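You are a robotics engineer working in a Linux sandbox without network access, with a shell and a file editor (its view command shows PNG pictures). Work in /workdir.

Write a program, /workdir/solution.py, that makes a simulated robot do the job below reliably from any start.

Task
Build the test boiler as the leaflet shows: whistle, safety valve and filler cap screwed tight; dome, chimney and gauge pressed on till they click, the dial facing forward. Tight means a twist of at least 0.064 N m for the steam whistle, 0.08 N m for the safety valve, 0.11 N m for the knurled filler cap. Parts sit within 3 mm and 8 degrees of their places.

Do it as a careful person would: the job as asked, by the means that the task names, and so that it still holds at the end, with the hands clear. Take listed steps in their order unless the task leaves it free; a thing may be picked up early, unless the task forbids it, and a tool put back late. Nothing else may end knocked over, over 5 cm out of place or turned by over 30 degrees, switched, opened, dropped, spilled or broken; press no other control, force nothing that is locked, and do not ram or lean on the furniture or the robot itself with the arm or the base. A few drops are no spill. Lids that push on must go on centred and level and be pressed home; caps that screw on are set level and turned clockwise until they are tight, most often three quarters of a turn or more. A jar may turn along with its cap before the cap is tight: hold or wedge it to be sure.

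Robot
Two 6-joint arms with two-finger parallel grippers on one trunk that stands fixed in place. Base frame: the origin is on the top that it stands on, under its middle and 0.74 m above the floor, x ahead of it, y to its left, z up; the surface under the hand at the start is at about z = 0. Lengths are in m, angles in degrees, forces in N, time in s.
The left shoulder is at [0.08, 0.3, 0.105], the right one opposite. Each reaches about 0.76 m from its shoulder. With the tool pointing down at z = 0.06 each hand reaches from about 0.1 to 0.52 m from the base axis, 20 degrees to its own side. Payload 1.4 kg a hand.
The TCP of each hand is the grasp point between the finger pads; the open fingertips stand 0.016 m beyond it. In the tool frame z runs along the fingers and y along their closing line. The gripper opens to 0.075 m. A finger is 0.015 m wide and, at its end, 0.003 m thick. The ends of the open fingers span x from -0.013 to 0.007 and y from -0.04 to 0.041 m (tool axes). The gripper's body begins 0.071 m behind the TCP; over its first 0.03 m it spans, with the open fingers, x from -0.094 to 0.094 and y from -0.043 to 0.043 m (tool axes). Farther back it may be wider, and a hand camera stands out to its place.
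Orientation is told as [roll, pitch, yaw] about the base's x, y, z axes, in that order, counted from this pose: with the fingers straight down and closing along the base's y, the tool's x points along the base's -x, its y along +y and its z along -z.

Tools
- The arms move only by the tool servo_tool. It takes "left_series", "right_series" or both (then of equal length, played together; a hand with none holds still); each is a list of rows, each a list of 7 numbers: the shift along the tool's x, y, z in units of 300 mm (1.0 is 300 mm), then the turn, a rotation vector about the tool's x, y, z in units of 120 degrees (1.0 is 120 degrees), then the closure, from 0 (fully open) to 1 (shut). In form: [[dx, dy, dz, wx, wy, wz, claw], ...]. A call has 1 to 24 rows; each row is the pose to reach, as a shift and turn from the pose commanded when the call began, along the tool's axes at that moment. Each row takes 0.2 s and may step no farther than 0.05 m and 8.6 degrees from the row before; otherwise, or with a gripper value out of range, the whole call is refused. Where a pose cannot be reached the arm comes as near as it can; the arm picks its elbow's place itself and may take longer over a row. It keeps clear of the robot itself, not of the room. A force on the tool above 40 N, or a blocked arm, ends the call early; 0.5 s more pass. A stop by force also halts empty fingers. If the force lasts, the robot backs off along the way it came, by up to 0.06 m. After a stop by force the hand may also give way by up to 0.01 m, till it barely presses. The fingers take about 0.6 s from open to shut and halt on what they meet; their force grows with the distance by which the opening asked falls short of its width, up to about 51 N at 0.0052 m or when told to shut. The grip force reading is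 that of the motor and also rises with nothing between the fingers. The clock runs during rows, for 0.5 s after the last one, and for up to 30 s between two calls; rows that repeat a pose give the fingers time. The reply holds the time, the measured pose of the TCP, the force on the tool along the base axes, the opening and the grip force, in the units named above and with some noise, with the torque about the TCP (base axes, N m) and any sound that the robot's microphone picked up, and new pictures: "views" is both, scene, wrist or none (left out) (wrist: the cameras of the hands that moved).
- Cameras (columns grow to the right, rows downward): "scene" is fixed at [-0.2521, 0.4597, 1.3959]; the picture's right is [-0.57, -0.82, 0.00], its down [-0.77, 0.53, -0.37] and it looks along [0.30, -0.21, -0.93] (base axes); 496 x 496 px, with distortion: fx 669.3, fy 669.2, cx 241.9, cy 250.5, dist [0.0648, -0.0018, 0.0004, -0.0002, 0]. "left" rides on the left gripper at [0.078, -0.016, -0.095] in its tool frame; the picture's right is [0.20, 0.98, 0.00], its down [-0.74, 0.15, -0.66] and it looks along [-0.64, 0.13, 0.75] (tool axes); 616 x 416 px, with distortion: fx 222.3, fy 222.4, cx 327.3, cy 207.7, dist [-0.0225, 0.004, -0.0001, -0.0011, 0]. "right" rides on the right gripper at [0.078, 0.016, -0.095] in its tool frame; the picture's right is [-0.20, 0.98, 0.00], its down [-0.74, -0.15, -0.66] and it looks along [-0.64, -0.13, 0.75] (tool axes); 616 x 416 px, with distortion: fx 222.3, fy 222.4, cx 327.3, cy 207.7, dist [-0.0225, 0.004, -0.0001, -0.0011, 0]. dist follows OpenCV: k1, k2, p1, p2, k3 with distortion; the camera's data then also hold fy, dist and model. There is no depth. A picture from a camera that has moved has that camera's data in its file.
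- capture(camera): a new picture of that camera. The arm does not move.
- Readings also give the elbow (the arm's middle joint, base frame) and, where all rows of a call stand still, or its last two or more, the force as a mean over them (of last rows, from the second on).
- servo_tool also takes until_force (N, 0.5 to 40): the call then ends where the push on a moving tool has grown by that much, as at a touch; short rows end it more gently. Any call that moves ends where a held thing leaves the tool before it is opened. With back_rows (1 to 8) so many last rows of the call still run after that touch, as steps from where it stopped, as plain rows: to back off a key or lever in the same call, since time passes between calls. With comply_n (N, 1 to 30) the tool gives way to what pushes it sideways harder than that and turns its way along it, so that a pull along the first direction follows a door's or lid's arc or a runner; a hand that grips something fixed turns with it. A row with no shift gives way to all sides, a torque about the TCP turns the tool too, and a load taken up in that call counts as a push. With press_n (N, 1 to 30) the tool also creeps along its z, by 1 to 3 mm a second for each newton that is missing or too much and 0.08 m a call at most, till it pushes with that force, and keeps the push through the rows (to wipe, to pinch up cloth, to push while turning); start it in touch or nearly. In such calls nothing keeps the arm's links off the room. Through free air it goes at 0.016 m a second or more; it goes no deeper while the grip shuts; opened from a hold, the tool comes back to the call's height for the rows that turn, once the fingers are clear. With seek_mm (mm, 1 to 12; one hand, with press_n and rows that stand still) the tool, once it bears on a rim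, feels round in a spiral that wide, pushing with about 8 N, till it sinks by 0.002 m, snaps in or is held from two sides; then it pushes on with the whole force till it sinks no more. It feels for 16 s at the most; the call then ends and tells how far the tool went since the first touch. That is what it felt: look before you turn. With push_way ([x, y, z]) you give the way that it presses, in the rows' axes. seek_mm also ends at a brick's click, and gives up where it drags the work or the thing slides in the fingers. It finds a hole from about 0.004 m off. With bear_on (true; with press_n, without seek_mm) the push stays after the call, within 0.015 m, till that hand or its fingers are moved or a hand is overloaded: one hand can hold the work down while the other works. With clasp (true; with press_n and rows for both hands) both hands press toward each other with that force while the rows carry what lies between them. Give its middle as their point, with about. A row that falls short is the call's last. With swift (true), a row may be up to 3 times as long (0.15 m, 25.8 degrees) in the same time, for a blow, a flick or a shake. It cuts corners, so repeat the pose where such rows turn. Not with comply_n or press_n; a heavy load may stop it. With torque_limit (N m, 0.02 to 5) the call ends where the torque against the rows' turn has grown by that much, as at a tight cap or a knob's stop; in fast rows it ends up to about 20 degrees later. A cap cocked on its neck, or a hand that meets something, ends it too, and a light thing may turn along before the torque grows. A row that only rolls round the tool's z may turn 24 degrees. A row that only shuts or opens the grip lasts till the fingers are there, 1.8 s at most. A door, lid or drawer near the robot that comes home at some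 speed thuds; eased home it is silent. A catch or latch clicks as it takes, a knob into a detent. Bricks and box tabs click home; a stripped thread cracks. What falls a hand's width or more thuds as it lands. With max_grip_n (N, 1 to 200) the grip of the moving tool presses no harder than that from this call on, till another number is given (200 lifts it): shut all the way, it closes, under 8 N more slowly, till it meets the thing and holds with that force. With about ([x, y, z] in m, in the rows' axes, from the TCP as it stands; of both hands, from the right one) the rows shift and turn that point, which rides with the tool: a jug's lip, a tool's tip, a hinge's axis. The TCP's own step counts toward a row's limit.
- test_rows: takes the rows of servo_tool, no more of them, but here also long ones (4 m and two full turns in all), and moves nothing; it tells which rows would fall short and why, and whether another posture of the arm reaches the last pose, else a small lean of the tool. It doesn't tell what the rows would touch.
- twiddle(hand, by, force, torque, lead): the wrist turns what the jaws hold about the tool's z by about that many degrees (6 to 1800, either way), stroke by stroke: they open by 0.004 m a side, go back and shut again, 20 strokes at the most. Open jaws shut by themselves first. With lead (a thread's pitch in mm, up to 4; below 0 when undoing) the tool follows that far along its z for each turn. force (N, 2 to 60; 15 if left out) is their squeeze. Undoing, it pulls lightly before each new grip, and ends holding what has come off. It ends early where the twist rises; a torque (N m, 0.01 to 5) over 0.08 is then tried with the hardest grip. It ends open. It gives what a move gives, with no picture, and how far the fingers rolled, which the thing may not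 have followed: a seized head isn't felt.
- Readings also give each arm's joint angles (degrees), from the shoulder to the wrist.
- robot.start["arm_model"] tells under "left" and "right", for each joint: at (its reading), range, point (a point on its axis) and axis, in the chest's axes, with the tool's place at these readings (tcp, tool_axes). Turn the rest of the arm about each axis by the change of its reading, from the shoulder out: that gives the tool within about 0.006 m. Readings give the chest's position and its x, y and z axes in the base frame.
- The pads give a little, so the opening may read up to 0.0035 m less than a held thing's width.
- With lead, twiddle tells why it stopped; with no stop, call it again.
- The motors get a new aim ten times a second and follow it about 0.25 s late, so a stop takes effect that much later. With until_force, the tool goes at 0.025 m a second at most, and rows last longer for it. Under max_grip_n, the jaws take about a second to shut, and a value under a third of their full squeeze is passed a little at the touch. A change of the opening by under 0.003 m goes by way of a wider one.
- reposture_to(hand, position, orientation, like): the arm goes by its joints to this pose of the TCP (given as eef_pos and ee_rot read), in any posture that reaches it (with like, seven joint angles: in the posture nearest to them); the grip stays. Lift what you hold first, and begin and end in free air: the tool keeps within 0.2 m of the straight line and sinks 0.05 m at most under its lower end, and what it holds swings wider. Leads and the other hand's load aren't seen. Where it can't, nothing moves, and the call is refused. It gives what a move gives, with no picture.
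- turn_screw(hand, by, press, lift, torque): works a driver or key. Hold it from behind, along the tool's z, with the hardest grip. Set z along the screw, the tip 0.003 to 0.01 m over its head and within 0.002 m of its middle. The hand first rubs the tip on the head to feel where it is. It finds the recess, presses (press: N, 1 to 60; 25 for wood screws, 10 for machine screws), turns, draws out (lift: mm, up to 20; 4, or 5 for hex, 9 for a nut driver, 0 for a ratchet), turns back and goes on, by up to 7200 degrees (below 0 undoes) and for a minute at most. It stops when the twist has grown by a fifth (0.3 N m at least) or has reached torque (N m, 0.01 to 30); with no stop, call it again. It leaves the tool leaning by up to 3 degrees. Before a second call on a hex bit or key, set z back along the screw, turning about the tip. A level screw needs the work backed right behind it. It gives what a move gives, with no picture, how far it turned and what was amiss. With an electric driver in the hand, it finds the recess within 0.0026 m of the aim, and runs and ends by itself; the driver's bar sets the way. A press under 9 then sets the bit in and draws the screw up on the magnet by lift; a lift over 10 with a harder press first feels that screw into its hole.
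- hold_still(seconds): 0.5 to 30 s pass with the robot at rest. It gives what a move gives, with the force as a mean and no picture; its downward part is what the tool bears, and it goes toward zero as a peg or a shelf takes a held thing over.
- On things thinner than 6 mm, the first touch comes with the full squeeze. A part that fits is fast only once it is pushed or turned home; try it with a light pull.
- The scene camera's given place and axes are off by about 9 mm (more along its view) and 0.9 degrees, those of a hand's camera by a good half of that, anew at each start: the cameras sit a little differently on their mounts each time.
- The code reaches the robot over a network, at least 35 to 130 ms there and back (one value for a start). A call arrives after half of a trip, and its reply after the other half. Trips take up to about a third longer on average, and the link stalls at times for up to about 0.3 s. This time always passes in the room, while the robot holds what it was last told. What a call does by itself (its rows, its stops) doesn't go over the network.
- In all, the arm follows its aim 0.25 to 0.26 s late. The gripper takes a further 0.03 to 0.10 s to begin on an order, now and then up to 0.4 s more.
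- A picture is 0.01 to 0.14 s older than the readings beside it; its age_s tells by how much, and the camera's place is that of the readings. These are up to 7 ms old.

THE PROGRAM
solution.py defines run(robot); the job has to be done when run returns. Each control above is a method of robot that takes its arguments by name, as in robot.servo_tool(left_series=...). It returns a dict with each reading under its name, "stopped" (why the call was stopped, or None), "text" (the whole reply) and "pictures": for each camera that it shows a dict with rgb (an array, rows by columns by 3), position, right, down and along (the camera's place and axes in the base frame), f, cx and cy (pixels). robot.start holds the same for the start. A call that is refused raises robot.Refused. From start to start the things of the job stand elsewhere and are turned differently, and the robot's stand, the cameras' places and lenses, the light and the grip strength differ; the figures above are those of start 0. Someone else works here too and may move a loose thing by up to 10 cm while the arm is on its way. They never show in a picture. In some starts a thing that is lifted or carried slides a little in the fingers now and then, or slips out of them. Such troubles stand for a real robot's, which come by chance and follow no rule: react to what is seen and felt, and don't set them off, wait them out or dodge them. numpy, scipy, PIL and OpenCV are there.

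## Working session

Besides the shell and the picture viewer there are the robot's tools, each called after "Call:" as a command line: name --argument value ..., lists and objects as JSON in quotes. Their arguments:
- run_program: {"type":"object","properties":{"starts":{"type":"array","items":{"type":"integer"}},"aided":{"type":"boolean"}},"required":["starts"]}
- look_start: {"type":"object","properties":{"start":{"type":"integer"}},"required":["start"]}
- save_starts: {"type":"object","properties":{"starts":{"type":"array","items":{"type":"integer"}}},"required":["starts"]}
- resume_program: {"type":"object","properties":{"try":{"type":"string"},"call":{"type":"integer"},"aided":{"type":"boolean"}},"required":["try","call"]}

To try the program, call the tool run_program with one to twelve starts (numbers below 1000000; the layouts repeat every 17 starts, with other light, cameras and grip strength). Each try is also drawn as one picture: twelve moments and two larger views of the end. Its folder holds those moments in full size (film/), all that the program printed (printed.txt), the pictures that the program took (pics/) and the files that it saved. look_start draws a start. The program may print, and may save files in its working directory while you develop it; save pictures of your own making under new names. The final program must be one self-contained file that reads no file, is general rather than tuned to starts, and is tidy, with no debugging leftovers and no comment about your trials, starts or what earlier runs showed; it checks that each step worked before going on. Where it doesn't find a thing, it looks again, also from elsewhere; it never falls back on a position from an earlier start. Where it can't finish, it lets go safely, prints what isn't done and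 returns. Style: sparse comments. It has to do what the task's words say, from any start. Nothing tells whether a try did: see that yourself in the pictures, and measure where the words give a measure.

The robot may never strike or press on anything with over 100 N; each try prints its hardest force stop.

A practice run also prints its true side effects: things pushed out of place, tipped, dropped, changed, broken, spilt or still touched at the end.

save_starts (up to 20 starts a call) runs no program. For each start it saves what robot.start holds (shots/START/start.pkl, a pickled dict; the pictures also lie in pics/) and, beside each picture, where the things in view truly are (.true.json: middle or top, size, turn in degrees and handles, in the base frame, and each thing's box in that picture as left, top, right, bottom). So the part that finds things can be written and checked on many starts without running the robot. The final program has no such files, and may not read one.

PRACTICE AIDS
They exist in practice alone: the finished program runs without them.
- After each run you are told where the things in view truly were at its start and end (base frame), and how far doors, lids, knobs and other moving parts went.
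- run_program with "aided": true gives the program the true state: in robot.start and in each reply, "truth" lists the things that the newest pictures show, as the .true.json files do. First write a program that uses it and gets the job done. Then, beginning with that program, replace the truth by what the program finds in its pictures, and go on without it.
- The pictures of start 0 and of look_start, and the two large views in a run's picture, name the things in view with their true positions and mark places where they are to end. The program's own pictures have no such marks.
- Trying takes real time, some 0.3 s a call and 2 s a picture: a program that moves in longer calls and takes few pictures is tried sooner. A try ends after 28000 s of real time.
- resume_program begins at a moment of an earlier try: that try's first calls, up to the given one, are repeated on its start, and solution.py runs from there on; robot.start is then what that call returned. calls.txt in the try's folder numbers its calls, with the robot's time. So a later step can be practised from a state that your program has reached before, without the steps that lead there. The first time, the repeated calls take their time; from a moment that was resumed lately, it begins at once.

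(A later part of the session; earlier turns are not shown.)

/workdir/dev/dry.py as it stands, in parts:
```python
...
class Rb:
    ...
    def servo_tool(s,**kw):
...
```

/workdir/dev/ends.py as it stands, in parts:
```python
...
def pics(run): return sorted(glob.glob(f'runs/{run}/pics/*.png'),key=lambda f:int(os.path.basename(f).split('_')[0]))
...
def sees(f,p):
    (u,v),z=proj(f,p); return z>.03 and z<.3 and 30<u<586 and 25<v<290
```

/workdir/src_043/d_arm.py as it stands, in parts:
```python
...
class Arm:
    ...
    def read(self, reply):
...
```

Call:
run_program --starts '[205,206,207,208,209,210,211,212,213,214]'

```text
start 205: the program ran to its end; ended at 1562 s after 693 calls; force stops 0; side effects: none; picture: runs/043_start205/film.png
truly, at the start (base frame, m): ceramic burner middle [0.133, 0.445, 0.012], turned -90.0 degrees; copper boiler barrel middle [0.207, 0.495, 0.042], turned -90.0 degrees; steam whistle middle [0.137, -0.039, 0.024], turned -90.0 degrees; safety valve middle [0.137, -0.105, 0.02], turned -90.0 degrees; knurled filler cap middle [0.137, -0.171, 0.014], turned -90.0 degrees; brass steam dome middle [0.213, -0.039, 0.018], turned -90.0 degrees; black chimney middle [0.213, -0.105, 0.04], turned -90.0 degrees; pressure gauge middle [0.213, -0.171, 0.027], turned -90.0 degrees; boiler leaflet middle [0.452, 0.172, 0.133], turned -80.0 degrees; boiler firebox middle [0.185, 0.195, 0.03], turned -90.0 degrees; shallow cream tray middle [0.175, 0.495, 0.007], turned -90.0 degrees; shallow white tray middle [0.175, -0.105, 0.007], turned -90.0 degrees; yellow duster middle [0.562, 0.524, 0.019], its own corners [[0.654, 0.587, 0.015], [0.647, 0.48, 0.003], [0.454, 0.465, 0.005], [0.603, 0.625, 0.015]],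 30% lying open; blue sock middle [0.4, 0.669, 0.003], its own corners (two of the hem, then the upper outer ends) [[0.219, 0.713, 0.006], [0.394, 0.585, 0.002], [0.594, 0.684, 0.003], [0.557, 0.75, 0.006]], the middle of its top edge [0.372, 0.681, 0.002], 100% lying open
truly, at the end (base frame, m): copper boiler barrel middle [0.186, 0.205, 0.074], turned -90.0 degrees; steam whistle middle [0.186, 0.249, 0.123], turned -73.0 degrees; safety valve middle [0.185, 0.161, 0.119], turned -52.0 degrees; knurled filler cap middle [0.185, 0.119, 0.113], turned -122.0 degrees; brass steam dome middle [0.186, 0.205, 0.117], turned -18.0 degrees; black chimney middle [0.186, 0.291, 0.139], turned 57.0 degrees; pressure gauge middle [0.155, 0.077, 0.075], turned -90.0 degrees; boiler leaflet middle [0.452, 0.172, 0.133], turned -80.0 degrees; boiler firebox middle [0.185, 0.195, 0.03], turned -90.0 degrees; shallow white tray middle [0.175, -0.105, 0.007], turned -90.0 degrees; shallow cream tray middle [0.175, 0.495, 0.007], turned -90.0 degrees
the boiler is built

start 206: the program ran to its end; ended at 1628 s after 776 calls; force stops 0; side effects: none; picture: runs/043_start206/film.png
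truly, at the start (base frame, m): ceramic burner middle [0.133, 0.445, 0.012], turned -90.0 degrees; copper boiler barrel middle [0.207, 0.495, 0.042], turned -90.0 degrees; steam whistle middle [0.147, -0.046, 0.024], turned -100.0 degrees; safety valve middle [0.136, -0.111, 0.02], turned -100.0 degrees; knurled filler cap middle [0.125, -0.176, 0.014], turned -100.0 degrees; brass steam dome middle [0.222, -0.06, 0.018], turned -100.0 degrees; black chimney middle [0.211, -0.125, 0.04], turned -100.0 degrees; pressure gauge middle [0.199, -0.19, 0.027], turned -100.0 degrees; boiler leaflet middle [0.438, 0.175, 0.133], turned -98.0 degrees; boiler firebox middle [0.185, 0.195, 0.03], turned -90.0 degrees; shallow cream tray middle [0.175, 0.495, 0.007], turned -90.0 degrees; shallow white tray middle [0.173, -0.118, 0.007], turned -100.0 degrees; yellow duster middle [0.562, 0.524, 0.019], its own corners [[0.654, 0.587, 0.015], [0.647, 0.48, 0.003], [0.454, 0.465, 0.005], [0.603, 0.625, 0.015]], 30% lying open; blue sock middle [0.4, 0.669, 0.003], its own corners (two of the hem, then the upper outer ends) [[0.219, 0.713, 0.006], [0.394, 0.585, 0.002], [0.594, 0.684, 0.003], [0.557, 0.75, 0.006]], the middle of its top edge [0.372, 0.681, 0.002], 100% lying open
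truly, at the end (base frame, m): ceramic burner middle [0.186, 0.205, 0.02], turned 90.0 degrees; copper boiler barrel middle [0.185, 0.205, 0.074], turned -90.0 degrees; steam whistle middle [0.185, 0.249, 0.123], turned -12.0 degrees; safety valve middle [0.185, 0.161, 0.119], turned -62.0 degrees; knurled filler cap middle [0.185, 0.119, 0.113], turned -47.0 degrees; brass steam dome middle [0.185, 0.205, 0.117], turned -145.0 degrees; black chimney middle [0.186, 0.291, 0.139], turned -14.0 degrees; pressure gauge middle [0.155, 0.077, 0.075], turned -90.0 degrees; boiler leaflet middle [0.438, 0.175, 0.133], turned -98.0 degrees; boiler firebox middle [0.185, 0.195, 0.03], turned -90.0 degrees; shallow white tray middle [0.173, -0.118, 0.007], turned -100.0 degrees; shallow cream tray middle [0.175, 0.495, 0.007], turned -90.0 degrees
moved: cap
the boiler is built

start 207: the program ran to its end; ended at 1824 s after 693 calls; force stops 0; side effects: none; picture: runs/043_start207/film.png
truly, at the start (base frame, m): copper boiler barrel middle [0.207, 0.495, 0.042], turned -90.0 degrees; steam whistle middle [0.137, -0.039, 0.024], turned -90.0 degrees; safety valve middle [0.137, -0.105, 0.02], turned -90.0 degrees; knurled filler cap middle [0.137, -0.171, 0.014], turned -90.0 degrees; brass steam dome middle [0.213, -0.039, 0.018], turned -90.0 degrees; black chimney middle [0.213, -0.105, 0.04], turned -90.0 degrees; pressure gauge middle [0.213, -0.171, 0.027], turned -90.0 degrees; boiler leaflet middle [0.405, 0.199, 0.133], turned -88.0 degrees; boiler firebox middle [0.185, 0.195, 0.03], turned -90.0 degrees; shallow cream tray middle [0.175, 0.495, 0.007], turned -90.0 degrees; shallow white tray middle [0.175, -0.105, 0.007],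 turned -90.0 degrees; yellow duster middle [0.562, 0.524, 0.019], its own corners [[0.654, 0.587, 0.015], [0.647, 0.48, 0.003], [0.454, 0.465, 0.005], [0.603, 0.625, 0.015]], 30% lying open; blue sock middle [0.4, 0.669, 0.003], its own corners (two of the hem, then the upper outer ends) [[0.219, 0.713, 0.006], [0.394, 0.585, 0.002], [0.594, 0.684, 0.003], [0.557, 0.75, 0.006]], the middle of its top edge [0.372, 0.681, 0.002], 100% lying open
truly, at the end (base frame, m): ceramic burner middle [0.185, 0.206, 0.02], turned 90.0 degrees; copper boiler barrel middle [0.185, 0.205, 0.074], turned -90.0 degrees; steam whistle middle [0.186, 0.249, 0.123], turned 75.0 degrees; safety valve middle [0.185, 0.161, 0.119], turned -63.0 degrees; knurled filler cap middle [0.184, 0.119, 0.113], turned -128.0 degrees; brass steam dome middle [0.213, -0.039, 0.018], turned -90.0 degrees; black chimney middle [0.213, -0.105, 0.04], turned -90.0 degrees; pressure gauge middle [0.213, -0.171, 0.027], turned -90.0 degrees; boiler leaflet middle [0.405, 0.199, 0.133], turned -88.0 degrees; boiler firebox middle [0.185, 0.195, 0.03], turned -90.0 degrees; shallow white tray middle [0.175, -0.105, 0.007], turned -90.0 degrees; shallow cream tray middle [0.175, 0.495, 0.007], turned -90.0 degrees
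the burner is not where it was
the barrel has slipped out of the fingers
the cap does not come tight
the cap is not where it was
giving up: the cap is not to be found
not done: cap, dome, chimney, gauge

start 208: the program ran to its end; ended at 1395 s after 609 calls; force stops 0; side effects: none; picture: runs/043_start208/film.png
truly, at the start (base frame, m): ceramic burner middle [0.133, 0.445, 0.012], turned -90.0 degrees; copper boiler barrel middle [0.207, 0.495, 0.042], turned -90.0 degrees; steam whistle middle [0.137, -0.039, 0.024], turned -90.0 degrees; safety valve middle [0.137, -0.105, 0.02], turned -90.0 degrees; knurled filler cap middle [0.137, -0.171, 0.014], turned -90.0 degrees; brass steam dome middle [0.213, -0.039, 0.018], turned -90.0 degrees; black chimney middle [0.213, -0.105, 0.04], turned -90.0 degrees; pressure gauge middle [0.213, -0.171, 0.027], turned -90.0 degrees; boiler leaflet middle [0.414, 0.161, 0.133], turned -99.0 degrees; boiler firebox middle [0.185, 0.195, 0.03], turned -90.0 degrees; shallow cream tray middle [0.175, 0.495, 0.007], turned -90.0 degrees; shallow white tray middle [0.175, -0.105, 0.007], turned -90.0 degrees; blue sock middle [0.4, 0.669, 0.003], its own corners (two of the hem, then the upper outer ends) [[0.219, 0.713, 0.006], [0.394, 0.585, 0.002], [0.594, 0.684, 0.003], [0.557, 0.75, 0.006]], the middle of its top edge [0.372, 0.681, 0.002], 100% lying open
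truly, at the end (base frame, m): ceramic burner middle [0.185, 0.206, 0.02], turned 90.0 degrees; copper boiler barrel middle [0.185, 0.205, 0.074], turned -90.0 degrees; steam whistle middle [0.185, 0.249, 0.123], turned -43.0 degrees; safety valve middle [0.185, 0.161, 0.119], turned -56.0 degrees; knurled filler cap middle [0.184, 0.119, 0.113], turned -158.0 degrees; brass steam dome middle [0.185, 0.205, 0.117], turned -52.0 degrees; black chimney middle [0.186, 0.291, 0.139], turned 88.0 degrees; pressure gauge middle [0.155, 0.077, 0.075], turned -90.0 degrees; boiler leaflet middle [0.414, 0.161, 0.133], turned -99.0 degrees; boiler firebox middle [0.185, 0.195, 0.03], turned -90.0 degrees; shallow cream tray middle [0.175, 0.495, 0.007], turned -90.0 degrees; shallow white tray middle [0.175, -0.105, 0.007], turned -90.0 degrees
the dome is not where it was
the boiler is built

start 209: the program ran to its end; ended at 1338 s after 593 calls; force stops 0; side effects: none; picture: runs/043_start209/film.png
truly, at the start (base frame, m): ceramic burner middle [0.135, 0.043, 0.012], turned -92.0 degrees; copper boiler barrel middle [0.211, 0.09, 0.042], turned -92.0 degrees; steam whistle middle [0.167, -0.429, 0.024], turned -112.0 degrees; safety valve middle [0.142, -0.49, 0.02], turned -112.0 degrees; knurled filler cap middle [0.118, -0.551, 0.014], turned -112.0 degrees; brass steam dome middle [0.238, -0.457, 0.018], turned -112.0 degrees; black chimney middle [0.213, -0.518, 0.04], turned -112.0 degrees; pressure gauge middle [0.188, -0.58, 0.027], turned -112.0 degrees; blue sock middle [0.4, 0.269, 0.003], its own corners (two of the hem, then the upper outer ends) [[0.219, 0.313, 0.006], [0.394, 0.185, 0.002], [0.594, 0.284, 0.003],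 [0.557, 0.35, 0.006]], the middle of its top edge [0.372, 0.281, 0.002], 100% lying open; blue sock middle [0.4, 0.386, 0.003], its own corners (two of the hem, then the upper outer ends) [[0.219, 0.43, 0.006], [0.394, 0.302, 0.002], [0.594, 0.401, 0.003], [0.557, 0.467, 0.006]], the middle of its top edge [0.372, 0.398, 0.002], 100% lying open; shallow white tray middle [0.178, -0.504, 0.007], turned -112.0 degrees; yellow duster middle [0.562, 0.124, 0.019], its own corners [[0.654, 0.187, 0.015], [0.647, 0.08, 0.003], [0.454, 0.065, 0.005], [0.603, 0.225, 0.015]], 30% lying open; shallow cream tray middle [0.179, 0.092, 0.007], turned -92.0 degrees; boiler firebox middle [0.185, -0.205, 0.03], turned -90.0 degrees
truly, at the end (base frame, m): ceramic burner middle [0.186, -0.196, 0.02], turned -90.0 degrees; copper boiler barrel middle [0.185, -0.195, 0.074], turned -90.0 degrees; steam whistle middle [0.186, -0.151, 0.123], turned 13.0 degrees; safety valve middle [0.185, -0.239, 0.119], turned -34.0 degrees; knurled filler cap middle [0.185, -0.281, 0.113], turned -47.0 degrees; brass steam dome middle [0.185, -0.195, 0.117], turned -51.0 degrees; black chimney middle [0.186, -0.109, 0.139], turned 6.0 degrees; pressure gauge middle [0.155, -0.323, 0.075], turned -90.0 degrees; boiler leaflet middle [0.442, -0.242, 0.133], turned -92.0 degrees; boiler firebox middle [0.185, -0.205, 0.03], turned -90.0 degrees; blue sock middle [0.4, 0.269, 0.003], its own corners (two of the hem, then the upper outer ends) [[0.219, 0.313, 0.006], [0.394, 0.185, 0.002], [0.594, 0.284, 0.003], [0.557, 0.35, 0.006]], the middle of its top edge [0.372, 0.281, 0.002], 100% lying open; blue sock middle [0.4, 0.386, 0.003], its own corners (two of the hem, then the upper outer ends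) [[0.219, 0.43, 0.006], [0.394, 0.302, 0.002], [0.594, 0.401, 0.003], [0.557, 0.467, 0.006]], the middle of its top edge [0.372, 0.398, 0.002], 100% lying open; shallow white tray middle [0.178, -0.504, 0.007], turned -112.0 degrees; shallow cream tray middle [0.179, 0.092, 0.007], turned -92.0 degrees
the boiler is built

start 210: the program ran to its end; ended at 1310 s after 589 calls; force stops 0; side effects: none; picture: runs/043_start210/film.png
truly, at the start (base frame, m): copper boiler barrel middle [0.207, 0.495, 0.042], turned -90.0 degrees; steam whistle middle [0.137, -0.039, 0.024], turned -90.0 degrees; safety valve middle [0.137, -0.105, 0.02], turned -90.0 degrees; knurled filler cap middle [0.137, -0.171, 0.014], turned -90.0 degrees; brass steam dome middle [0.213, -0.039, 0.018], turned -90.0 degrees; black chimney middle [0.213, -0.105, 0.04], turned -90.0 degrees; pressure gauge middle [0.213, -0.171, 0.027], turned -90.0 degrees; boiler leaflet middle [0.452, 0.176, 0.133], turned -93.0 degrees; boiler firebox middle [0.185, 0.195, 0.03], turned -90.0 degrees; shallow cream tray middle [0.175, 0.495, 0.007], turned -90.0 degrees; shallow white tray middle [0.175, -0.105, 0.007], turned -90.0 degrees; yellow duster middle [0.562, 0.524, 0.019], its own corners [[0.654, 0.587, 0.015], [0.647, 0.48, 0.003], [0.454, 0.465, 0.005], [0.603, 0.625, 0.015]], 30% lying open; blue sock middle [0.4, 0.669, 0.003], its own corners (two of the hem, then the upper outer ends) [[0.219, 0.713, 0.006], [0.394, 0.585, 0.002], [0.594, 0.684, 0.003], [0.557, 0.75, 0.006]], the middle of its top edge [0.372, 0.681, 0.002], 100% lying open
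truly, at the end (base frame, m): ceramic burner middle [0.185, 0.205, 0.02], turned -90.0 degrees; copper boiler barrel middle [0.185, 0.205, 0.074], turned -90.0 degrees; steam whistle middle [0.185, 0.249, 0.123], turned 89.0 degrees; safety valve middle [0.185, 0.161, 0.119], turned -57.0 degrees; knurled filler cap middle [0.185, 0.119, 0.113], turned -142.0 degrees; brass steam dome middle [0.185, 0.205, 0.117], turned -140.0 degrees; black chimney middle [0.186, 0.291, 0.139], turned 87.0 degrees; pressure gauge middle [0.155, 0.077, 0.075], turned -90.0 degrees; boiler leaflet middle [0.452, 0.176, 0.133], turned -93.0 degrees; boiler firebox middle [0.185, 0.195, 0.03], turned -90.0 degrees; shallow white tray middle [0.175, -0.105, 0.007], turned -90.0 degrees; shallow cream tray middle [0.175, 0.495, 0.007], turned -90.0 degrees
moved: valve
the boiler is built

start 211: the program ran to its end; ended at 1448 s after 636 calls; force stops 0; side effects: none; picture: runs/043_start211/film.png
truly, at the start (base frame, m): ceramic burner middle [0.12, 0.044, 0.012], turned -94.0 degrees; copper boiler barrel middle [0.197, 0.089, 0.042], turned -94.0 degrees; steam whistle middle [0.137, -0.439, 0.024], turned -90.0 degrees; safety valve middle [0.137, -0.505, 0.02], turned -90.0 degrees; knurled filler cap middle [0.137, -0.571, 0.014], turned -90.0 degrees; brass steam dome middle [0.213, -0.439, 0.018], turned -90.0 degrees; black chimney middle [0.213, -0.505, 0.04], turned -90.0 degrees; pressure gauge middle [0.213, -0.571, 0.027], turned -90.0 degrees; blue sock middle [0.4, 0.269, 0.003], its own corners (two of the hem, then the upper outer ends) [[0.219, 0.313, 0.006], [0.394, 0.185, 0.002], [0.594, 0.284, 0.003], [0.557, 0.35, 0.006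]], the middle of its top edge [0.372, 0.281, 0.002], 100% lying open; blue sock middle [0.4, 0.386, 0.003], its own corners (two of the hem, then the upper outer ends) [[0.219, 0.43, 0.006], [0.394, 0.302, 0.002], [0.594, 0.401, 0.003], [0.557, 0.467, 0.006]], the middle of its top edge [0.372, 0.398, 0.002], 100% lying open; shallow white tray middle [0.175, -0.505, 0.007], turned -90.0 degrees; yellow duster middle [0.562, 0.124, 0.019], its own corners [[0.654, 0.187, 0.015], [0.647, 0.08, 0.003], [0.454, 0.065, 0.005], [0.603, 0.225, 0.015]], 30% lying open; shallow cream tray middle [0.166, 0.091, 0.007], turned -94.0 degrees; boiler firebox middle [0.185, -0.205, 0.03], turned -90.0 degrees
truly, at the end (base frame, m): ceramic burner middle [0.185, -0.195, 0.02], turned -90.0 degrees; copper boiler barrel middle [0.185, -0.195, 0.074], turned -90.0 degrees; steam whistle middle [0.186, -0.151, 0.123], turned -43.0 degrees; safety valve middle [0.185, -0.239, 0.119], turned -13.0 degrees; knurled filler cap middle [0.185, -0.281, 0.113], turned -11.0 degrees; brass steam dome middle [0.185, -0.195, 0.117], turned -55.0 degrees; black chimney middle [0.186, -0.109, 0.139], turned 30.0 degrees; pressure gauge middle [0.156, -0.323, 0.075], turned -90.0 degrees; boiler leaflet middle [0.412, -0.232, 0.133], turned -88.0 degrees; boiler firebox middle [0.185, -0.205, 0.03], turned -90.0 degrees; blue sock middle [0.4, 0.269, 0.003], its own corners (two of the hem, then the upper outer ends) [[0.219, 0.313, 0.006], [0.394, 0.185, 0.002], [0.594, 0.284, 0.003], [0.557, 0.35, 0.006]], the middle of its top edge [0.372, 0.281, 0.002], 100% lying open; blue sock middle [0.4, 0.386, 0.003], its own corners (two of the hem, then the upper outer ends) [[0.219, 0.43, 0.006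], [0.394, 0.302, 0.002], [0.594, 0.401, 0.003], [0.557, 0.467, 0.006]], the middle of its top edge [0.372, 0.398, 0.002], 100% lying open; shallow white tray middle [0.175, -0.505, 0.007], turned -90.0 degrees; shallow cream tray middle [0.166, 0.091, 0.007], turned -94.0 degrees
the right arm was stopped: a pose is out of reach
the boiler is built

start 212: the program ran to its end; ended at 1266 s after 569 calls; force stops 0; side effects: none; picture: runs/043_start212/film.png
truly, at the start (base frame, m): ceramic burner middle [0.133, 0.445, 0.012], turned -90.0 degrees; copper boiler barrel middle [0.207, 0.495, 0.042], turned -90.0 degrees; steam whistle middle [0.138, -0.046, 0.024], turned -91.0 degrees; safety valve middle [0.137, -0.112, 0.02], turned -91.0 degrees; knurled filler cap middle [0.136, -0.178, 0.014], turned -91.0 degrees; brass steam dome middle [0.214, -0.046, 0.018], turned -91.0 degrees; black chimney middle [0.213, -0.112, 0.04], turned -91.0 degrees; pressure gauge middle [0.212, -0.178, 0.027], turned -91.0 degrees; boiler leaflet middle [0.45, 0.193, 0.133], turned -104.0 degrees; boiler firebox middle [0.185, 0.195, 0.03], turned -90.0 degrees; shallow cream tray middle [0.175, 0.495, 0.007], turned -90.0 degrees; shallow white tray middle [0.175, -0.112, 0.007], turned -91.0 degrees; yellow duster middle [0.562, 0.524, 0.019], its own corners [[0.654, 0.587, 0.015], [0.647, 0.48, 0.003], [0.454, 0.465, 0.005], [0.603, 0.625, 0.015]], 30% lying open; blue sock middle [0.4, 0.669, 0.003], its own corners (two of the hem, then the upper outer ends) [[0.219, 0.713, 0.006], [0.394, 0.585, 0.002], [0.594, 0.684, 0.003], [0.557, 0.75, 0.006]], the middle of its top edge [0.372, 0.681, 0.002], 100% lying open
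truly, at the end (base frame, m): copper boiler barrel middle [0.185, 0.206, 0.074], turned -90.0 degrees; steam whistle middle [0.185, 0.25, 0.123], turned -26.0 degrees; safety valve middle [0.185, 0.162, 0.119], turned -52.0 degrees; knurled filler cap middle [0.185, 0.12, 0.113], turned -147.0 degrees; brass steam dome middle [0.185, 0.206, 0.117], turned -139.0 degrees; black chimney middle [0.186, 0.292, 0.139], turned 0.0 degrees; pressure gauge middle [0.155, 0.077, 0.075], turned -89.0 degrees; boiler leaflet middle [0.45, 0.193, 0.133], turned -104.0 degrees; boiler firebox middle [0.185, 0.195, 0.03], turned -90.0 degrees; shallow white tray middle [0.175, -0.112, 0.007], turned -91.0 degrees; shallow cream tray middle [0.175, 0.495, 0.007], turned -90.0 degrees
the boiler is built

start 213: the program ran to its end; ended at 1393 s after 641 calls; force stops 0; side effects: none; picture: runs/043_start213/film.png
truly, at the start (base frame, m): ceramic burner middle [0.133, 0.445, 0.012], turned -90.0 degrees; copper boiler barrel middle [0.207, 0.495, 0.042], turned -90.0 degrees; steam whistle middle [0.135, -0.049, 0.024], turned -88.0 degrees; safety valve middle [0.137, -0.115, 0.02], turned -88.0 degrees; knurled filler cap middle [0.139, -0.181, 0.014], turned -88.0 degrees; brass steam dome middle [0.211, -0.047, 0.018], turned -88.0 degrees; black chimney middle [0.213, -0.113, 0.04], turned -88.0 degrees; pressure gauge middle [0.215, -0.179, 0.027], turned -88.0 degrees; boiler leaflet middle [0.413, 0.177, 0.133], turned -99.0 degrees; boiler firebox middle [0.185, 0.195, 0.03], turned -90.0 degrees; shallow cream tray middle [0.175, 0.495, 0.007], turned -90.0 degrees; shallow white tray middle [0.175, -0.114, 0.007], turned -88.0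 degrees; yellow duster middle [0.562, 0.524, 0.019], its own corners [[0.654, 0.587, 0.015], [0.647, 0.48, 0.003], [0.454, 0.465, 0.005], [0.603, 0.625, 0.015]], 30% lying open; blue sock middle [0.4, 0.669, 0.003], its own corners (two of the hem, then the upper outer ends) [[0.219, 0.713, 0.006], [0.394, 0.585, 0.002], [0.594, 0.684, 0.003], [0.557, 0.75, 0.006]], the middle of its top edge [0.372, 0.681, 0.002], 100% lying open
truly, at the end (base frame, m): copper boiler barrel middle [0.185, 0.206, 0.074], turned -90.0 degrees; steam whistle middle [0.185, 0.25, 0.123], turned 12.0 degrees; safety valve middle [0.185, 0.162, 0.119], turned -74.0 degrees; knurled filler cap middle [0.185, 0.12, 0.113], turned -139.0 degrees; brass steam dome middle [0.185, 0.206, 0.117], turned -133.0 degrees; black chimney middle [0.186, 0.292, 0.139], turned -2.0 degrees; pressure gauge middle [0.155, 0.077, 0.075], turned -90.0 degrees; boiler leaflet middle [0.413, 0.177, 0.133], turned -99.0 degrees; boiler firebox middle [0.185, 0.195, 0.03], turned -90.0 degrees; shallow cream tray middle [0.175, 0.495, 0.007], turned -90.0 degrees; shallow white tray middle [0.175, -0.114, 0.007], turned -88.0 degrees
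moved: burner
the burner is not where it was
the burner does not go into its seat
the boiler is built

start 214: the program ran to its end; ended at 1385 s after 635 calls; force stops 0; side effects: none; picture: runs/043_start214/film.png
truly, at the start (base frame, m): ceramic burner middle [0.133, 0.045, 0.012], turned -90.0 degrees; copper boiler barrel middle [0.207, 0.095, 0.042], turned -90.0 degrees; steam whistle middle [0.145, -0.462, 0.024], turned -96.0 degrees; safety valve middle [0.139, -0.527, 0.02], turned -96.0 degrees; knurled filler cap middle [0.132, -0.593, 0.014], turned -96.0 degrees; brass steam dome middle [0.221, -0.469, 0.018], turned -96.0 degrees; black chimney middle [0.214, -0.535, 0.04], turned -96.0 degrees; pressure gauge middle [0.208, -0.601, 0.027], turned -96.0 degrees; blue sock middle [0.4, 0.269, 0.003], its own corners (two of the hem, then the upper outer ends) [[0.219, 0.313, 0.006], [0.394, 0.185, 0.002], [0.594, 0.284, 0.003], [0.557, 0.35, 0.006]], the middle of its top edge [0.372, 0.281, 0.002], 100% lying open; blue sock middle [0.4, 0.386, 0.003], its own corners (two of the hem, then the upper outer ends) [[0.219, 0.43, 0.006], [0.394, 0.302, 0.002], [0.594, 0.401, 0.003], [0.557, 0.467, 0.006]], the middle of its top edge [0.372, 0.398, 0.002], 100% lying open; shallow white tray middle [0.176, -0.531, 0.007], turned -96.0 degrees; yellow duster middle [0.562, 0.124, 0.019], its own corners [[0.654, 0.187, 0.015], [0.647, 0.08, 0.003], [0.454, 0.065, 0.005], [0.603, 0.225, 0.015]], 30% lying open; shallow cream tray middle [0.175, 0.095, 0.007], turned -90.0 degrees; boiler firebox middle [0.185, -0.205, 0.03], turned -90.0 degrees
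truly, at the end (base frame, m): ceramic burner middle [0.185, -0.196, 0.02], turned -90.0 degrees; copper boiler barrel middle [0.185, -0.195, 0.074], turned -90.0 degrees; steam whistle middle [0.185, -0.151, 0.123], turned 39.0 degrees; safety valve middle [0.185, -0.239, 0.119], turned -19.0 degrees; knurled filler cap middle [0.185, -0.281, 0.113], turned 1.0 degrees; brass steam dome middle [0.185, -0.195, 0.117], turned -44.0 degrees; black chimney middle [0.186, -0.109, 0.139], turned 112.0 degrees; pressure gauge middle [0.155, -0.323, 0.075], turned -90.0 degrees; boiler leaflet middle [0.441, -0.243, 0.133], turned -104.0 degrees; blue sock middle [0.4, 0.269, 0.003], its own corners (two of the hem, then the upper outer ends) [[0.219, 0.313, 0.006], [0.394, 0.185, 0.002], [0.594, 0.284, 0.003], [0.557, 0.35, 0.006]], the middle of its top edge [0.372, 0.281, 0.002], 100% lying open; blue sock middle [0.4, 0.386, 0.003], its own corners (two of the hem, then the upper outer ends) [[0.219, 0.43, 0.006], [0.394, 0.302, 0.002], [0.594, 0.401, 0.003], [0.557, 0.467, 0.006]], the middle of its top edge [0.372, 0.398, 0.002], 100% lying open; boiler firebox middle [0.185, -0.205, 0.03], turned -90.0 degrees; shallow cream tray middle [0.175, 0.095, 0.007], turned -90.0 degrees; shallow white tray middle [0.176, -0.531, 0.007], turned -96.0 degrees
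the boiler is built
```

```bash
cd /workdir; ls runs/043_start207; sed -n '1,3p' runs/043_start207/calls.txt | cut -c1-300; sed -n '480,680p' runs/043_start207/calls.txt | cut -c1-60 | awk '{printf "%s | ", $0} END {print ""}' | cut -c1-5000; cat dev/ends.py; cat dev/tight.py | head -30
```

```text
calls.txt
film
film.png
pics
printed.txt
solution.py
1 0.9 s test_rows
2 3.0 s servo_tool
3 3.0 s capture
480 1197.7 s servo_tool | 481 1201.1 s servo_tool | 482 1204.3 s servo_tool | 483 1209.5 s servo_tool | 484 1211.2 s servo_tool | 485 1214.7 s servo_tool | 486 1217.9 s servo_tool | 487 1219.3 s servo_tool | 488 1222.7 s servo_tool | 489 1225.9 s servo_tool | 490 1227.5 s servo_tool | 491 1230.9 s servo_tool | 492 1234.1 s servo_tool | 493 1235.5 s servo_tool | 494 1238.7 s servo_tool | 495 1242.1 s servo_tool | 496 1243.7 s servo_tool | 497 1247.0 s servo_tool | 498 1250.2 s servo_tool | 499 1251.7 s servo_tool | 500 1254.3 s servo_tool | 501 1259.5 s servo_tool | 502 1261.2 s servo_tool | 503 1263.8 s servo_tool | 504 1265.2 s servo_tool | 505 1268.1 s servo_tool | 506 1269.9 s servo_tool | 507 1272.8 s servo_tool | 508 1274.2 s servo_tool | 509 1277.1 s servo_tool | 510 1278.9 s servo_tool | 511 1281.8 s servo_tool | 512 1283.2 s servo_tool | 513 1286.0 s servo_tool | 514 1287.8 s servo_tool | 515 1290.7 s servo_tool | 516 1292.1 s servo_tool | 517 1295.0 s servo_tool | 518 1296.2 s servo_tool | 519 1298.3 s servo_tool | 520 1301.2 s servo_tool | 521 1302.6 s servo_tool | 522 1305.4 s servo_tool | 523 1307.1 s servo_tool | 524 1310.4 s servo_tool | 525 1311.8 s servo_tool | 526 1314.7 s servo_tool | 527 1316.5 s servo_tool | 528 1319.3 s servo_tool | 529 1320.8 s servo_tool | 530 1323.6 s servo_tool | 531 1325.2 s servo_tool | 532 1328.1 s servo_tool | 533 1329.5 s servo_tool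 | 534 1332.3 s servo_tool | 535 1334.2 s servo_tool | 536 1337.0 s servo_tool | 537 1338.4 s servo_tool | 538 1341.3 s servo_tool | 539 1343.1 s servo_tool | 540 1346.0 s servo_tool | 541 1347.4 s servo_tool | 542 1350.3 s servo_tool | 543 1355.5 s servo_tool | 544 1357.3 s servo_tool | 545 1360.0 s servo_tool | 546 1361.4 s servo_tool | 547 1364.2 s servo_tool | 548 1366.1 s servo_tool | 549 1368.9 s servo_tool | 550 1370.3 s servo_tool | 551 1373.2 s servo_tool | 552 1374.8 s servo_tool | 553 1377.7 s servo_tool | 554 1378.9 s servo_tool | 555 1381.7 s servo_tool | 556 1383.4 s servo_tool | 557 1386.2 s servo_tool | 558 1387.6 s servo_tool | 559 1390.5 s servo_tool | 560 1392.1 s servo_tool | 561 1395.0 s servo_tool | 562 1396.4 s servo_tool | 563 1399.2 s servo_tool | 564 1400.8 s servo_tool | 565 1403.7 s servo_tool | 566 1405.1 s servo_tool | 567 1408.0 s servo_tool | 568 1409.6 s servo_tool | 569 1412.4 s servo_tool | 570 1413.8 s servo_tool | 571 1416.7 s servo_tool | 572 1418.3 s servo_tool | 573 1421.2 s servo_tool | 574 1422.6 s servo_tool | 575 1425.5 s servo_tool | 576 1427.3 s servo_tool | 577 1430.1 s servo_tool | 578 1431.5 s servo_tool | 579 1434.4 s servo_tool | 580 1436.0 s servo_tool | 581 1438.8 s servo_tool | 582 1440.3 s servo_tool | 583 1443.1 s servo_tool | 584 1444.8 s servo_tool | 585 1447.6 s servo_tool | 586 1449.0 s servo_tool | 587 1451.9 s servo_tool | 588 1453.5 s servo_tool | 589 1456.4 s servo_tool | 590 1457.8 s servo_tool | 591 1460.7 s servo_tool | 592 1465.9 s servo_tool | 593 1467.9 s servo_tool | 594 1470.6 s servo_tool | 595 1472.0 s servo_tool | 596 1474.9 s servo_tool | 597 1476.1 s servo_tool | 598 1477.7 s servo_tool | 599 1480.6 s servo_tool | 600 1482.0 s servo_tool | 601 1484.7 s servo_tool | 602 1486.3 s servo_tool | 603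 1489.2 s servo_tool | 604 1490.6 s servo_tool | 605 1493.4 s servo_tool | 606 1495.3 s servo_tool | 607 1498.4 s servo_tool | 608 1499.8 s servo_tool | 609 1502.7 s servo_tool | 610 1504.3 s servo_tool | 611 1507.1 s servo_tool | 612 1508.6 s servo_tool | 613 1511.4 s servo_tool | 614 1513.0 s servo_tool | 615 1515.9 s servo_tool | 616 1517.3 s servo_tool | 617 1520.2 s servo_tool | 618 1522.0 s servo_tool | 619 1524.9 s servo_tool | 620 1526.3 s servo_tool | 621 1529.2 s servo_tool | 622 1530.4 s servo_tool | 623 1532.0 s servo_tool | 624 1534.8 s servo_tool | 625 1536.3 s servo_tool | 626 1539.1 s servo_tool | 627 1540.3 s servo_tool | 628 1542.0 s servo_tool | 629 1544.8 s servo_tool | 630 1546.2 s servo_tool | 631 1548.9 s servo_tool | 632 1550.5 s servo_tool | 633 1553.4 s servo_tool | 634 1554.8 s servo_tool | 635 1557.7 s servo_tool | 636 1559.5 s servo_tool | 637 1562.3 s servo_tool | 638 1563.8 s servo_tool | 639 1568.4 s servo_tool | 640 1570.7 s servo_tool | 641 1571.3 s test_rows | 642 1574.9 s servo_tool | 643 1576.4 s servo_tool | 644 1576.5 s capture | 645 1577.3 s capture | 646 1577.8 s test_rows | 647 1579.8 s servo_tool | 648 1579.9 s capture | 649 1580.5 s test_rows | 650 1582.8 s servo_tool | 651 1582.8 s capture | 652 1594.9 s test_rows | 653 1597.9 s servo_tool | 654 1598.0 s capture | 655 1615.7 s test_rows | 656 1618.3 s servo_tool | 657 1619.7 s servo_tool | 658 1619.8 s capture | 659 1641.8 s test_rows | 660 1644.2 s servo_tool | 661 1645.8 s servo_tool | 662 1645.9 s capture | 663 1667.5 s test_rows | 664 1670.1 s servo_tool | 665 1673.1 s servo_tool | 666 1673.2 s capture | 667 1697.7 s test_rows | 668 1700.2 s servo_tool | 669 1702.8 s servo_tool | 670 1703.0 s test_rows | 671 1706.4 s servo_tool | 672 1708.4 s servo_tool | 673 1708.5 s ca
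import sys,glob,json,os,cv2,numpy as np
def pics(run): return sorted(glob.glob(f'runs/{run}/pics/*.png'),key=lambda f:int(os.path.basename(f).split('_')[0]))
def proj(f,p):
    c=json.load(open(f[:-4]+'.json')); c=c.get('camera',c) if isinstance(c.get('camera'),dict) else c
    d=np.array(p)-c['position']; z=d@c['along']; F=c.get('f',c.get('fx'))
    return np.array([c['cx']+F*(d@c['right'])/z,c['cy']+F*(d@c['down'])/z]),z
def tile(f,p,half=.07,size=300,label=''):
    (u,v),z=proj(f,p); im=cv2.imread(f); r=222*half/z
    M=np.array([[size/2/r,0,size/2-u*size/2/r],[0,size/2/r,size/2-v*size/2/r]])
    t=(255*(cv2.warpAffine(im,M,(size,size),flags=cv2.INTER_CUBIC)/255.)**.75).astype(np.uint8)
    cv2.putText(t,label+' '+os.path.basename(f)[:-4],(3,14),0,.45,(0,255,0),1); return t
def sees(f,p):
    (u,v),z=proj(f,p); return z>.03 and z<.3 and 30<u<586 and 25<v<290
import sys,re,glob
for f in sorted(glob.glob('/workdir/runs/%s_*/dbg.txt'%sys.argv[1])):
    cur=None; D={}; sunk={}; dips={}
    for l in open(f):
        l=re.sub(r'\s+',' ',l).replace('[ ','[').replace(' ]',']')
        m=re.search(r'PLAN (\w+)',l)
        if m: cur=m.group(1)
        m=re.search(r' stroke (\d+) \[(\S+) (\S+) (\S+)\] (\S+) (\d)',l)
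        if m: D.setdefault(cur,[]).append((int(m.group(1)),float(m.group(4))))
        if ' dipped ' in l: dips[cur]=dips.get(cur,0)+1
    print(f.split('/')[-2][4:],' | '.join('%s n%d %d° free%.2f end %s'%(k[:2],len(v),v[-1][0],sorted(x[1] for x in v[:5])[len(v[:5])//2],','.join('%.2f'%x[1] for x in v[-3:])) for k,v in D.items()),'dips',*dips.values())
```

```bash
cd /workdir && grep -h " stroke " runs/036_start1*/dbg.txt runs/037_start1*/dbg.txt 2>/dev/null | head -3 | cut -c1-200; python3 dev/tight.py 036 2>&1 | tail -34 | cut -c1-200
```

```text
n199 t392 l g10.4 F[ 1  0 -7] stroke 60 [ 0.19 -0.04  0.03] -0.78 0 []
n207 t411 l g10.6 F[ 0  0 -4] stroke 160 [ 0.1  -0.01  0.01] -0.67 0 []
n215 t431 l g10.8 F[1 0 2] stroke 260 [ 0.01 -0.1   0.02] -0.96 0 []
start136  dips
start137 wh n16 1505° free0.02 end 0.04,0.30,0.27 | va n12 1530° free0.05 end 0.04,0.25,0.30 | ca n10 1485° free0.04 end 0.09,0.23,0.41 dips 3 2 2 2 1 1 2
start139 wh n22 1515° free0.07 end 0.05,0.16,0.31 | va n10 1485° free0.05 end 0.07,0.18,0.26 | ca n10 1485° free0.06 end 0.07,0.21,0.22 dips 1 2 2 2 1 1 1
start140 wh n22 1515° free0.06 end 0.05,0.27,0.25 | va n11 1530° free0.05 end 0.14,0.48,0.48 | ca n11 1530° free0.05 end 0.08,0.35,0.40 dips 1 2 2 2 1 1 1
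start141 wh n11 1530° free0.06 end 0.12,0.33,0.31 | va n10 1485° free0.07 end 0.09,0.18,0.33 | ca n31 1515° free0.07 end 0.06,0.31,0.30 dips 1 2 2 2 1 1 1
start142 wh n15 1530° free0.05 end 0.07,0.24,0.21 | va n10 1485° free0.06 end 0.08,0.18,0.47 | ca n10 1485° free0.05 end 0.05,0.20,0.23 dips 2 2 2 2 1 1 1
start143 wh n11 1530° free0.06 end 0.08,0.26,0.25 | va n12 1530° free0.04 end 0.07,0.36,0.35 | ca n22 1495° free0.08 end 0.02,0.23,0.34 dips 1 2 2 2 1 1 1
start145 wh n10 1485° free0.05 end 0.05,0.14,0.39 | va n11 1530° free0.05 end 0.06,0.47,0.43 | ca n11 1530° free0.06 end 0.07,0.32,0.29 dips 1 2 2 2 1 1 1
start146 wh n11 1530° free0.06 end 0.02,0.31,0.32 | va n15 1530° free0.03 end 0.08,0.42,0.44 | ca n31 1540° free0.07 end 0.19,0.36,0.36 dips 1 2 2 2 1 1 1
start147 wh n11 1530° free0.06 end 0.13,0.28,0.28 | va n15 1530° free0.06 end 0.09,0.44,0.38 | ca n39 1540° free0.07 end 0.21,0.34,0.30 dips 1 2 3 2 1 3 2
```

```bash
cd /workdir && cat > solution.py <<'E'
import numpy as np
from scipy.spatial.transform import Rotation
def run(robot):
    s=robot.start; a='left' if s['left_finger_gap']<.04 else 'right'
    def show(tag,r): print(tag,'M',r[a+'_moment'],'gap',r[a+'_finger_gap'],'grip',r[a+'_grip_force'],'rot',r[a+'_ee_rot'],'j6',r[a+'_joint angles'][-1],r['stopped'],r.get('heard',''))
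    show(a,s); print(s[a+'_eef_pos'],s[a+'_joint angles']); r=s
    def turn(angle,claw,force):
        R=Rotation.from_euler('xyz',r[a+'_ee_rot'],degrees=True).as_matrix()@np.diag([-1,1,-1]); v=R.T@[0,0,1]
        return robot.servo_tool(**{a+'_series':[[0,0,0,*(v*angle*k/5/120),claw] for k in range(1,6)]},about=[0,0,.009],max_grip_n=force)
    def grip(claw,force): return robot.servo_tool(**{a+'_series':[[0,0,0,0,0,0,claw]]*3},max_grip_n=force)
    OPEN=1-.0313/.075
    if s[a+'_finger_gap']<.026: r=grip(OPEN,200); show('open',r)
    for force in (40,40,40,200,200,40):
        r=turn(40,OPEN,200); show('back',r); r=grip(1,force); show('shut%d'%force,r); r=turn(-40,1,force); show('STROKE',r)
        r=robot.hold_still(seconds=.5); show('still',r); r=grip(OPEN,200)
E
python3 - <<'E'
import sys; sys.argv=['x']
exec(open('/workdir/dev/ends.py').read())
rows=[]
for run in ('043_start205','043_start212','043_start213'):
    F=[f for f in pics(run) if sees(f,(.185,.205,.02)) and 'scene' not in f]
    n=lambda f:int(os.path.basename(f).split('_')[0])
    print(run,[n(f) for f in F][:40])
E
grep -n "def release" -B2 -A3 src/h_step.py | head -3; git -C /workdir status 2>/dev/null | head -1
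```

```text
043_start205 [3, 10, 15, 34, 44, 55, 61, 63, 66, 70, 75, 83, 86, 107, 110, 112, 119, 126, 149, 151, 153, 157, 162, 165, 173, 181, 199, 269, 289, 291, 294, 300, 302, 304, 309, 317, 325, 346, 414, 416]
043_start212 [3, 10, 15, 68, 70, 73, 77, 81, 89, 92, 117, 120, 122, 129, 135, 155, 158, 160, 163, 169, 171, 174, 179, 187, 196, 217, 279, 299, 301, 305, 310, 316, 325, 333, 354, 385, 430, 439, 446, 467]
043_start213 [3, 10, 15, 76, 78, 81, 84, 87, 92, 99, 104, 106, 108, 112, 114, 119, 126, 130, 133, 135, 138, 143, 150, 187, 189, 191, 195, 197, 201, 208, 211, 231, 233, 240, 246, 267, 269, 272, 278, 280]
115-        self.spin -= heading(change)
116-
117:    def release(self, parent, opening):
```

Call:
resume_program --try "043_start207" --call 550

```text
start 207: the program ran to its end; ended at 1415 s after 30 calls; force stops 0; side effects: none; picture: runs/044_start207/film.png
truly, at the start (base frame, m): copper boiler barrel middle [0.207, 0.495, 0.042], turned -90.0 degrees; steam whistle middle [0.137, -0.039, 0.024], turned -90.0 degrees; safety valve middle [0.137, -0.105, 0.02], turned -90.0 degrees; knurled filler cap middle [0.137, -0.171, 0.014], turned -90.0 degrees; brass steam dome middle [0.213, -0.039, 0.018], turned -90.0 degrees; black chimney middle [0.213, -0.105, 0.04], turned -90.0 degrees; pressure gauge middle [0.213, -0.171, 0.027], turned -90.0 degrees; boiler leaflet middle [0.405, 0.199, 0.133], turned -88.0 degrees; boiler firebox middle [0.185, 0.195, 0.03], turned -90.0 degrees; shallow cream tray middle [0.175, 0.495, 0.007], turned -90.0 degrees; shallow white tray middle [0.175, -0.105, 0.007], turned -90.0 degrees; yellow duster middle [0.562, 0.524, 0.019], its own corners [[0.654, 0.587, 0.015], [0.647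, 0.48, 0.003], [0.454, 0.465, 0.005], [0.603, 0.625, 0.015]], 30% lying open; blue sock middle [0.4, 0.669, 0.003], its own corners (two of the hem, then the upper outer ends) [[0.219, 0.713, 0.006], [0.394, 0.585, 0.002], [0.594, 0.684, 0.003], [0.557, 0.75, 0.006]], the middle of its top edge [0.372, 0.681, 0.002], 100% lying open
truly, at the end (base frame, m): copper boiler barrel middle [0.185, 0.205, 0.074], turned -90.0 degrees; steam whistle middle [0.185, 0.249, 0.123], turned 75.0 degrees; brass steam dome middle [0.213, -0.039, 0.018], turned -90.0 degrees; black chimney middle [0.213, -0.105, 0.04], turned -90.0 degrees; pressure gauge middle [0.213, -0.171, 0.027], turned -90.0 degrees; boiler firebox middle [0.185, 0.195, 0.03], turned -90.0 degrees; boiler leaflet middle [0.405, 0.199, 0.133], turned -88.0 degrees; shallow white tray middle [0.175, -0.105, 0.007], turned -90.0 degrees; shallow cream tray middle [0.175, 0.495, 0.007], turned -90.0 degrees
left M [-0.06, 0.0, 0.06] gap 0.0316 grip 0.0 rot [-3.0, 3.5, -139.9] j6 -75.1 None 
[0.1953, 0.132, 0.1285] [64.6, -7.7, 0.0, 111.8, 79.7, 92.6, -75.1]
back M [0.0, -0.04, -0.07] gap 0.0316 grip 0.1 rot [-2.0, 4.7, -103.7] j6 -44.1 None 
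shut40 M [0.0, -0.02, -0.09] gap 0.0201 grip 36.4 rot [-1.9, 4.5, -102.2] j6 -42.8 None 
STROKE M [-0.05, -0.1, 0.35] gap 0.0206 grip 35.7 rot [-2.1, 5.4, -136.2] j6 -72.2 None 
still M [0.08, -0.09, 0.37] gap 0.0205 grip 35.6 rot [-2.3, 5.3, -137.5] j6 -73.6 None 
back M [-0.01, -0.04, 0.0] gap 0.0309 grip 0.0 rot [-2.0, 4.3, -103.8] j6 -44.6 None 
shut40 M [0.04, 0.05, -0.05] gap 0.0201 grip 36.6 rot [-1.9, 4.2, -102.2] j6 -43.1 None 
STROKE M [-0.06, -0.08, 0.34] gap 0.02 grip 35.3 rot [-2.0, 5.0, -136.1] j6 -72.5 None 
still M [-0.04, -0.02, 0.36] gap 0.0201 grip 36.0 rot [-2.2, 5.0, -137.4] j6 -73.8 None 
back M [-0.02, -0.06, -0.05] gap 0.0309 grip 0.0 rot [-2.3, 4.0, -103.7] j6 -44.7 None 
shut40 M [-0.12, -0.14, -0.1] gap 0.0204 grip 36.6 rot [-2.2, 4.1, -102.1] j6 -43.1 None 
STROKE M [0.0, -0.04, 0.31] gap 0.0201 grip 31.5 rot [-2.2, 4.8, -136.3] j6 -72.8 None 
still M [-0.02, -0.01, 0.35] gap 0.02 grip 31.1 rot [-2.3, 4.8, -137.6] j6 -74.1 None 
back M [-0.04, -0.04, -0.07] gap 0.0313 grip 0.1 rot [-2.4, 4.2, -103.7] j6 -44.6 None 
shut200 M [0.03, -0.07, -0.07] gap 0.0201 grip 55.0 rot [-2.3, 4.2, -102.3] j6 -43.2 None 
STROKE M [0.0, -0.1, 0.47] gap 0.0202 grip 55.9 rot [-2.2, 4.7, -135.7] j6 -72.4 None 
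still M [-0.05, -0.1, 0.5] gap 0.0199 grip 55.1 rot [-2.2, 4.7, -136.3] j6 -73.0 None 
back M [-0.01, -0.06, -0.05] gap 0.0307 grip 0.1 rot [-2.4, 3.7, -103.5] j6 -44.8 None 
shut200 M [-0.06, 0.0, -0.05] gap 0.0202 grip 54.7 rot [-2.3, 3.6, -102.2] j6 -43.5 None 
STROKE M [-0.09, -0.1, 0.35] gap 0.0199 grip 55.1 rot [-2.6, 4.7, -135.5] j6 -72.5 None 
still M [-0.03, -0.1, 0.5] gap 0.0197 grip 55.1 rot [-2.8, 4.7, -136.6] j6 -73.5 None 
back M [-0.04, -0.05, -0.04] gap 0.0319 grip 0.1 rot [-2.8, 3.7, -103.7] j6 -45.0 None 
shut40 M [0.03, -0.02, -0.02] gap 0.0205 grip 36.1 rot [-2.7, 3.6, -102.2] j6 -43.7 None 
STROKE M [-0.05, -0.02, 0.37] gap 0.0199 grip 34.3 rot [-2.9, 4.4, -136.6] j6 -73.6 None 
still M [-0.09, 0.0, 0.35] gap 0.02 grip 34.3 rot [-3.0, 4.4, -137.4] j6 -74.4 None
```

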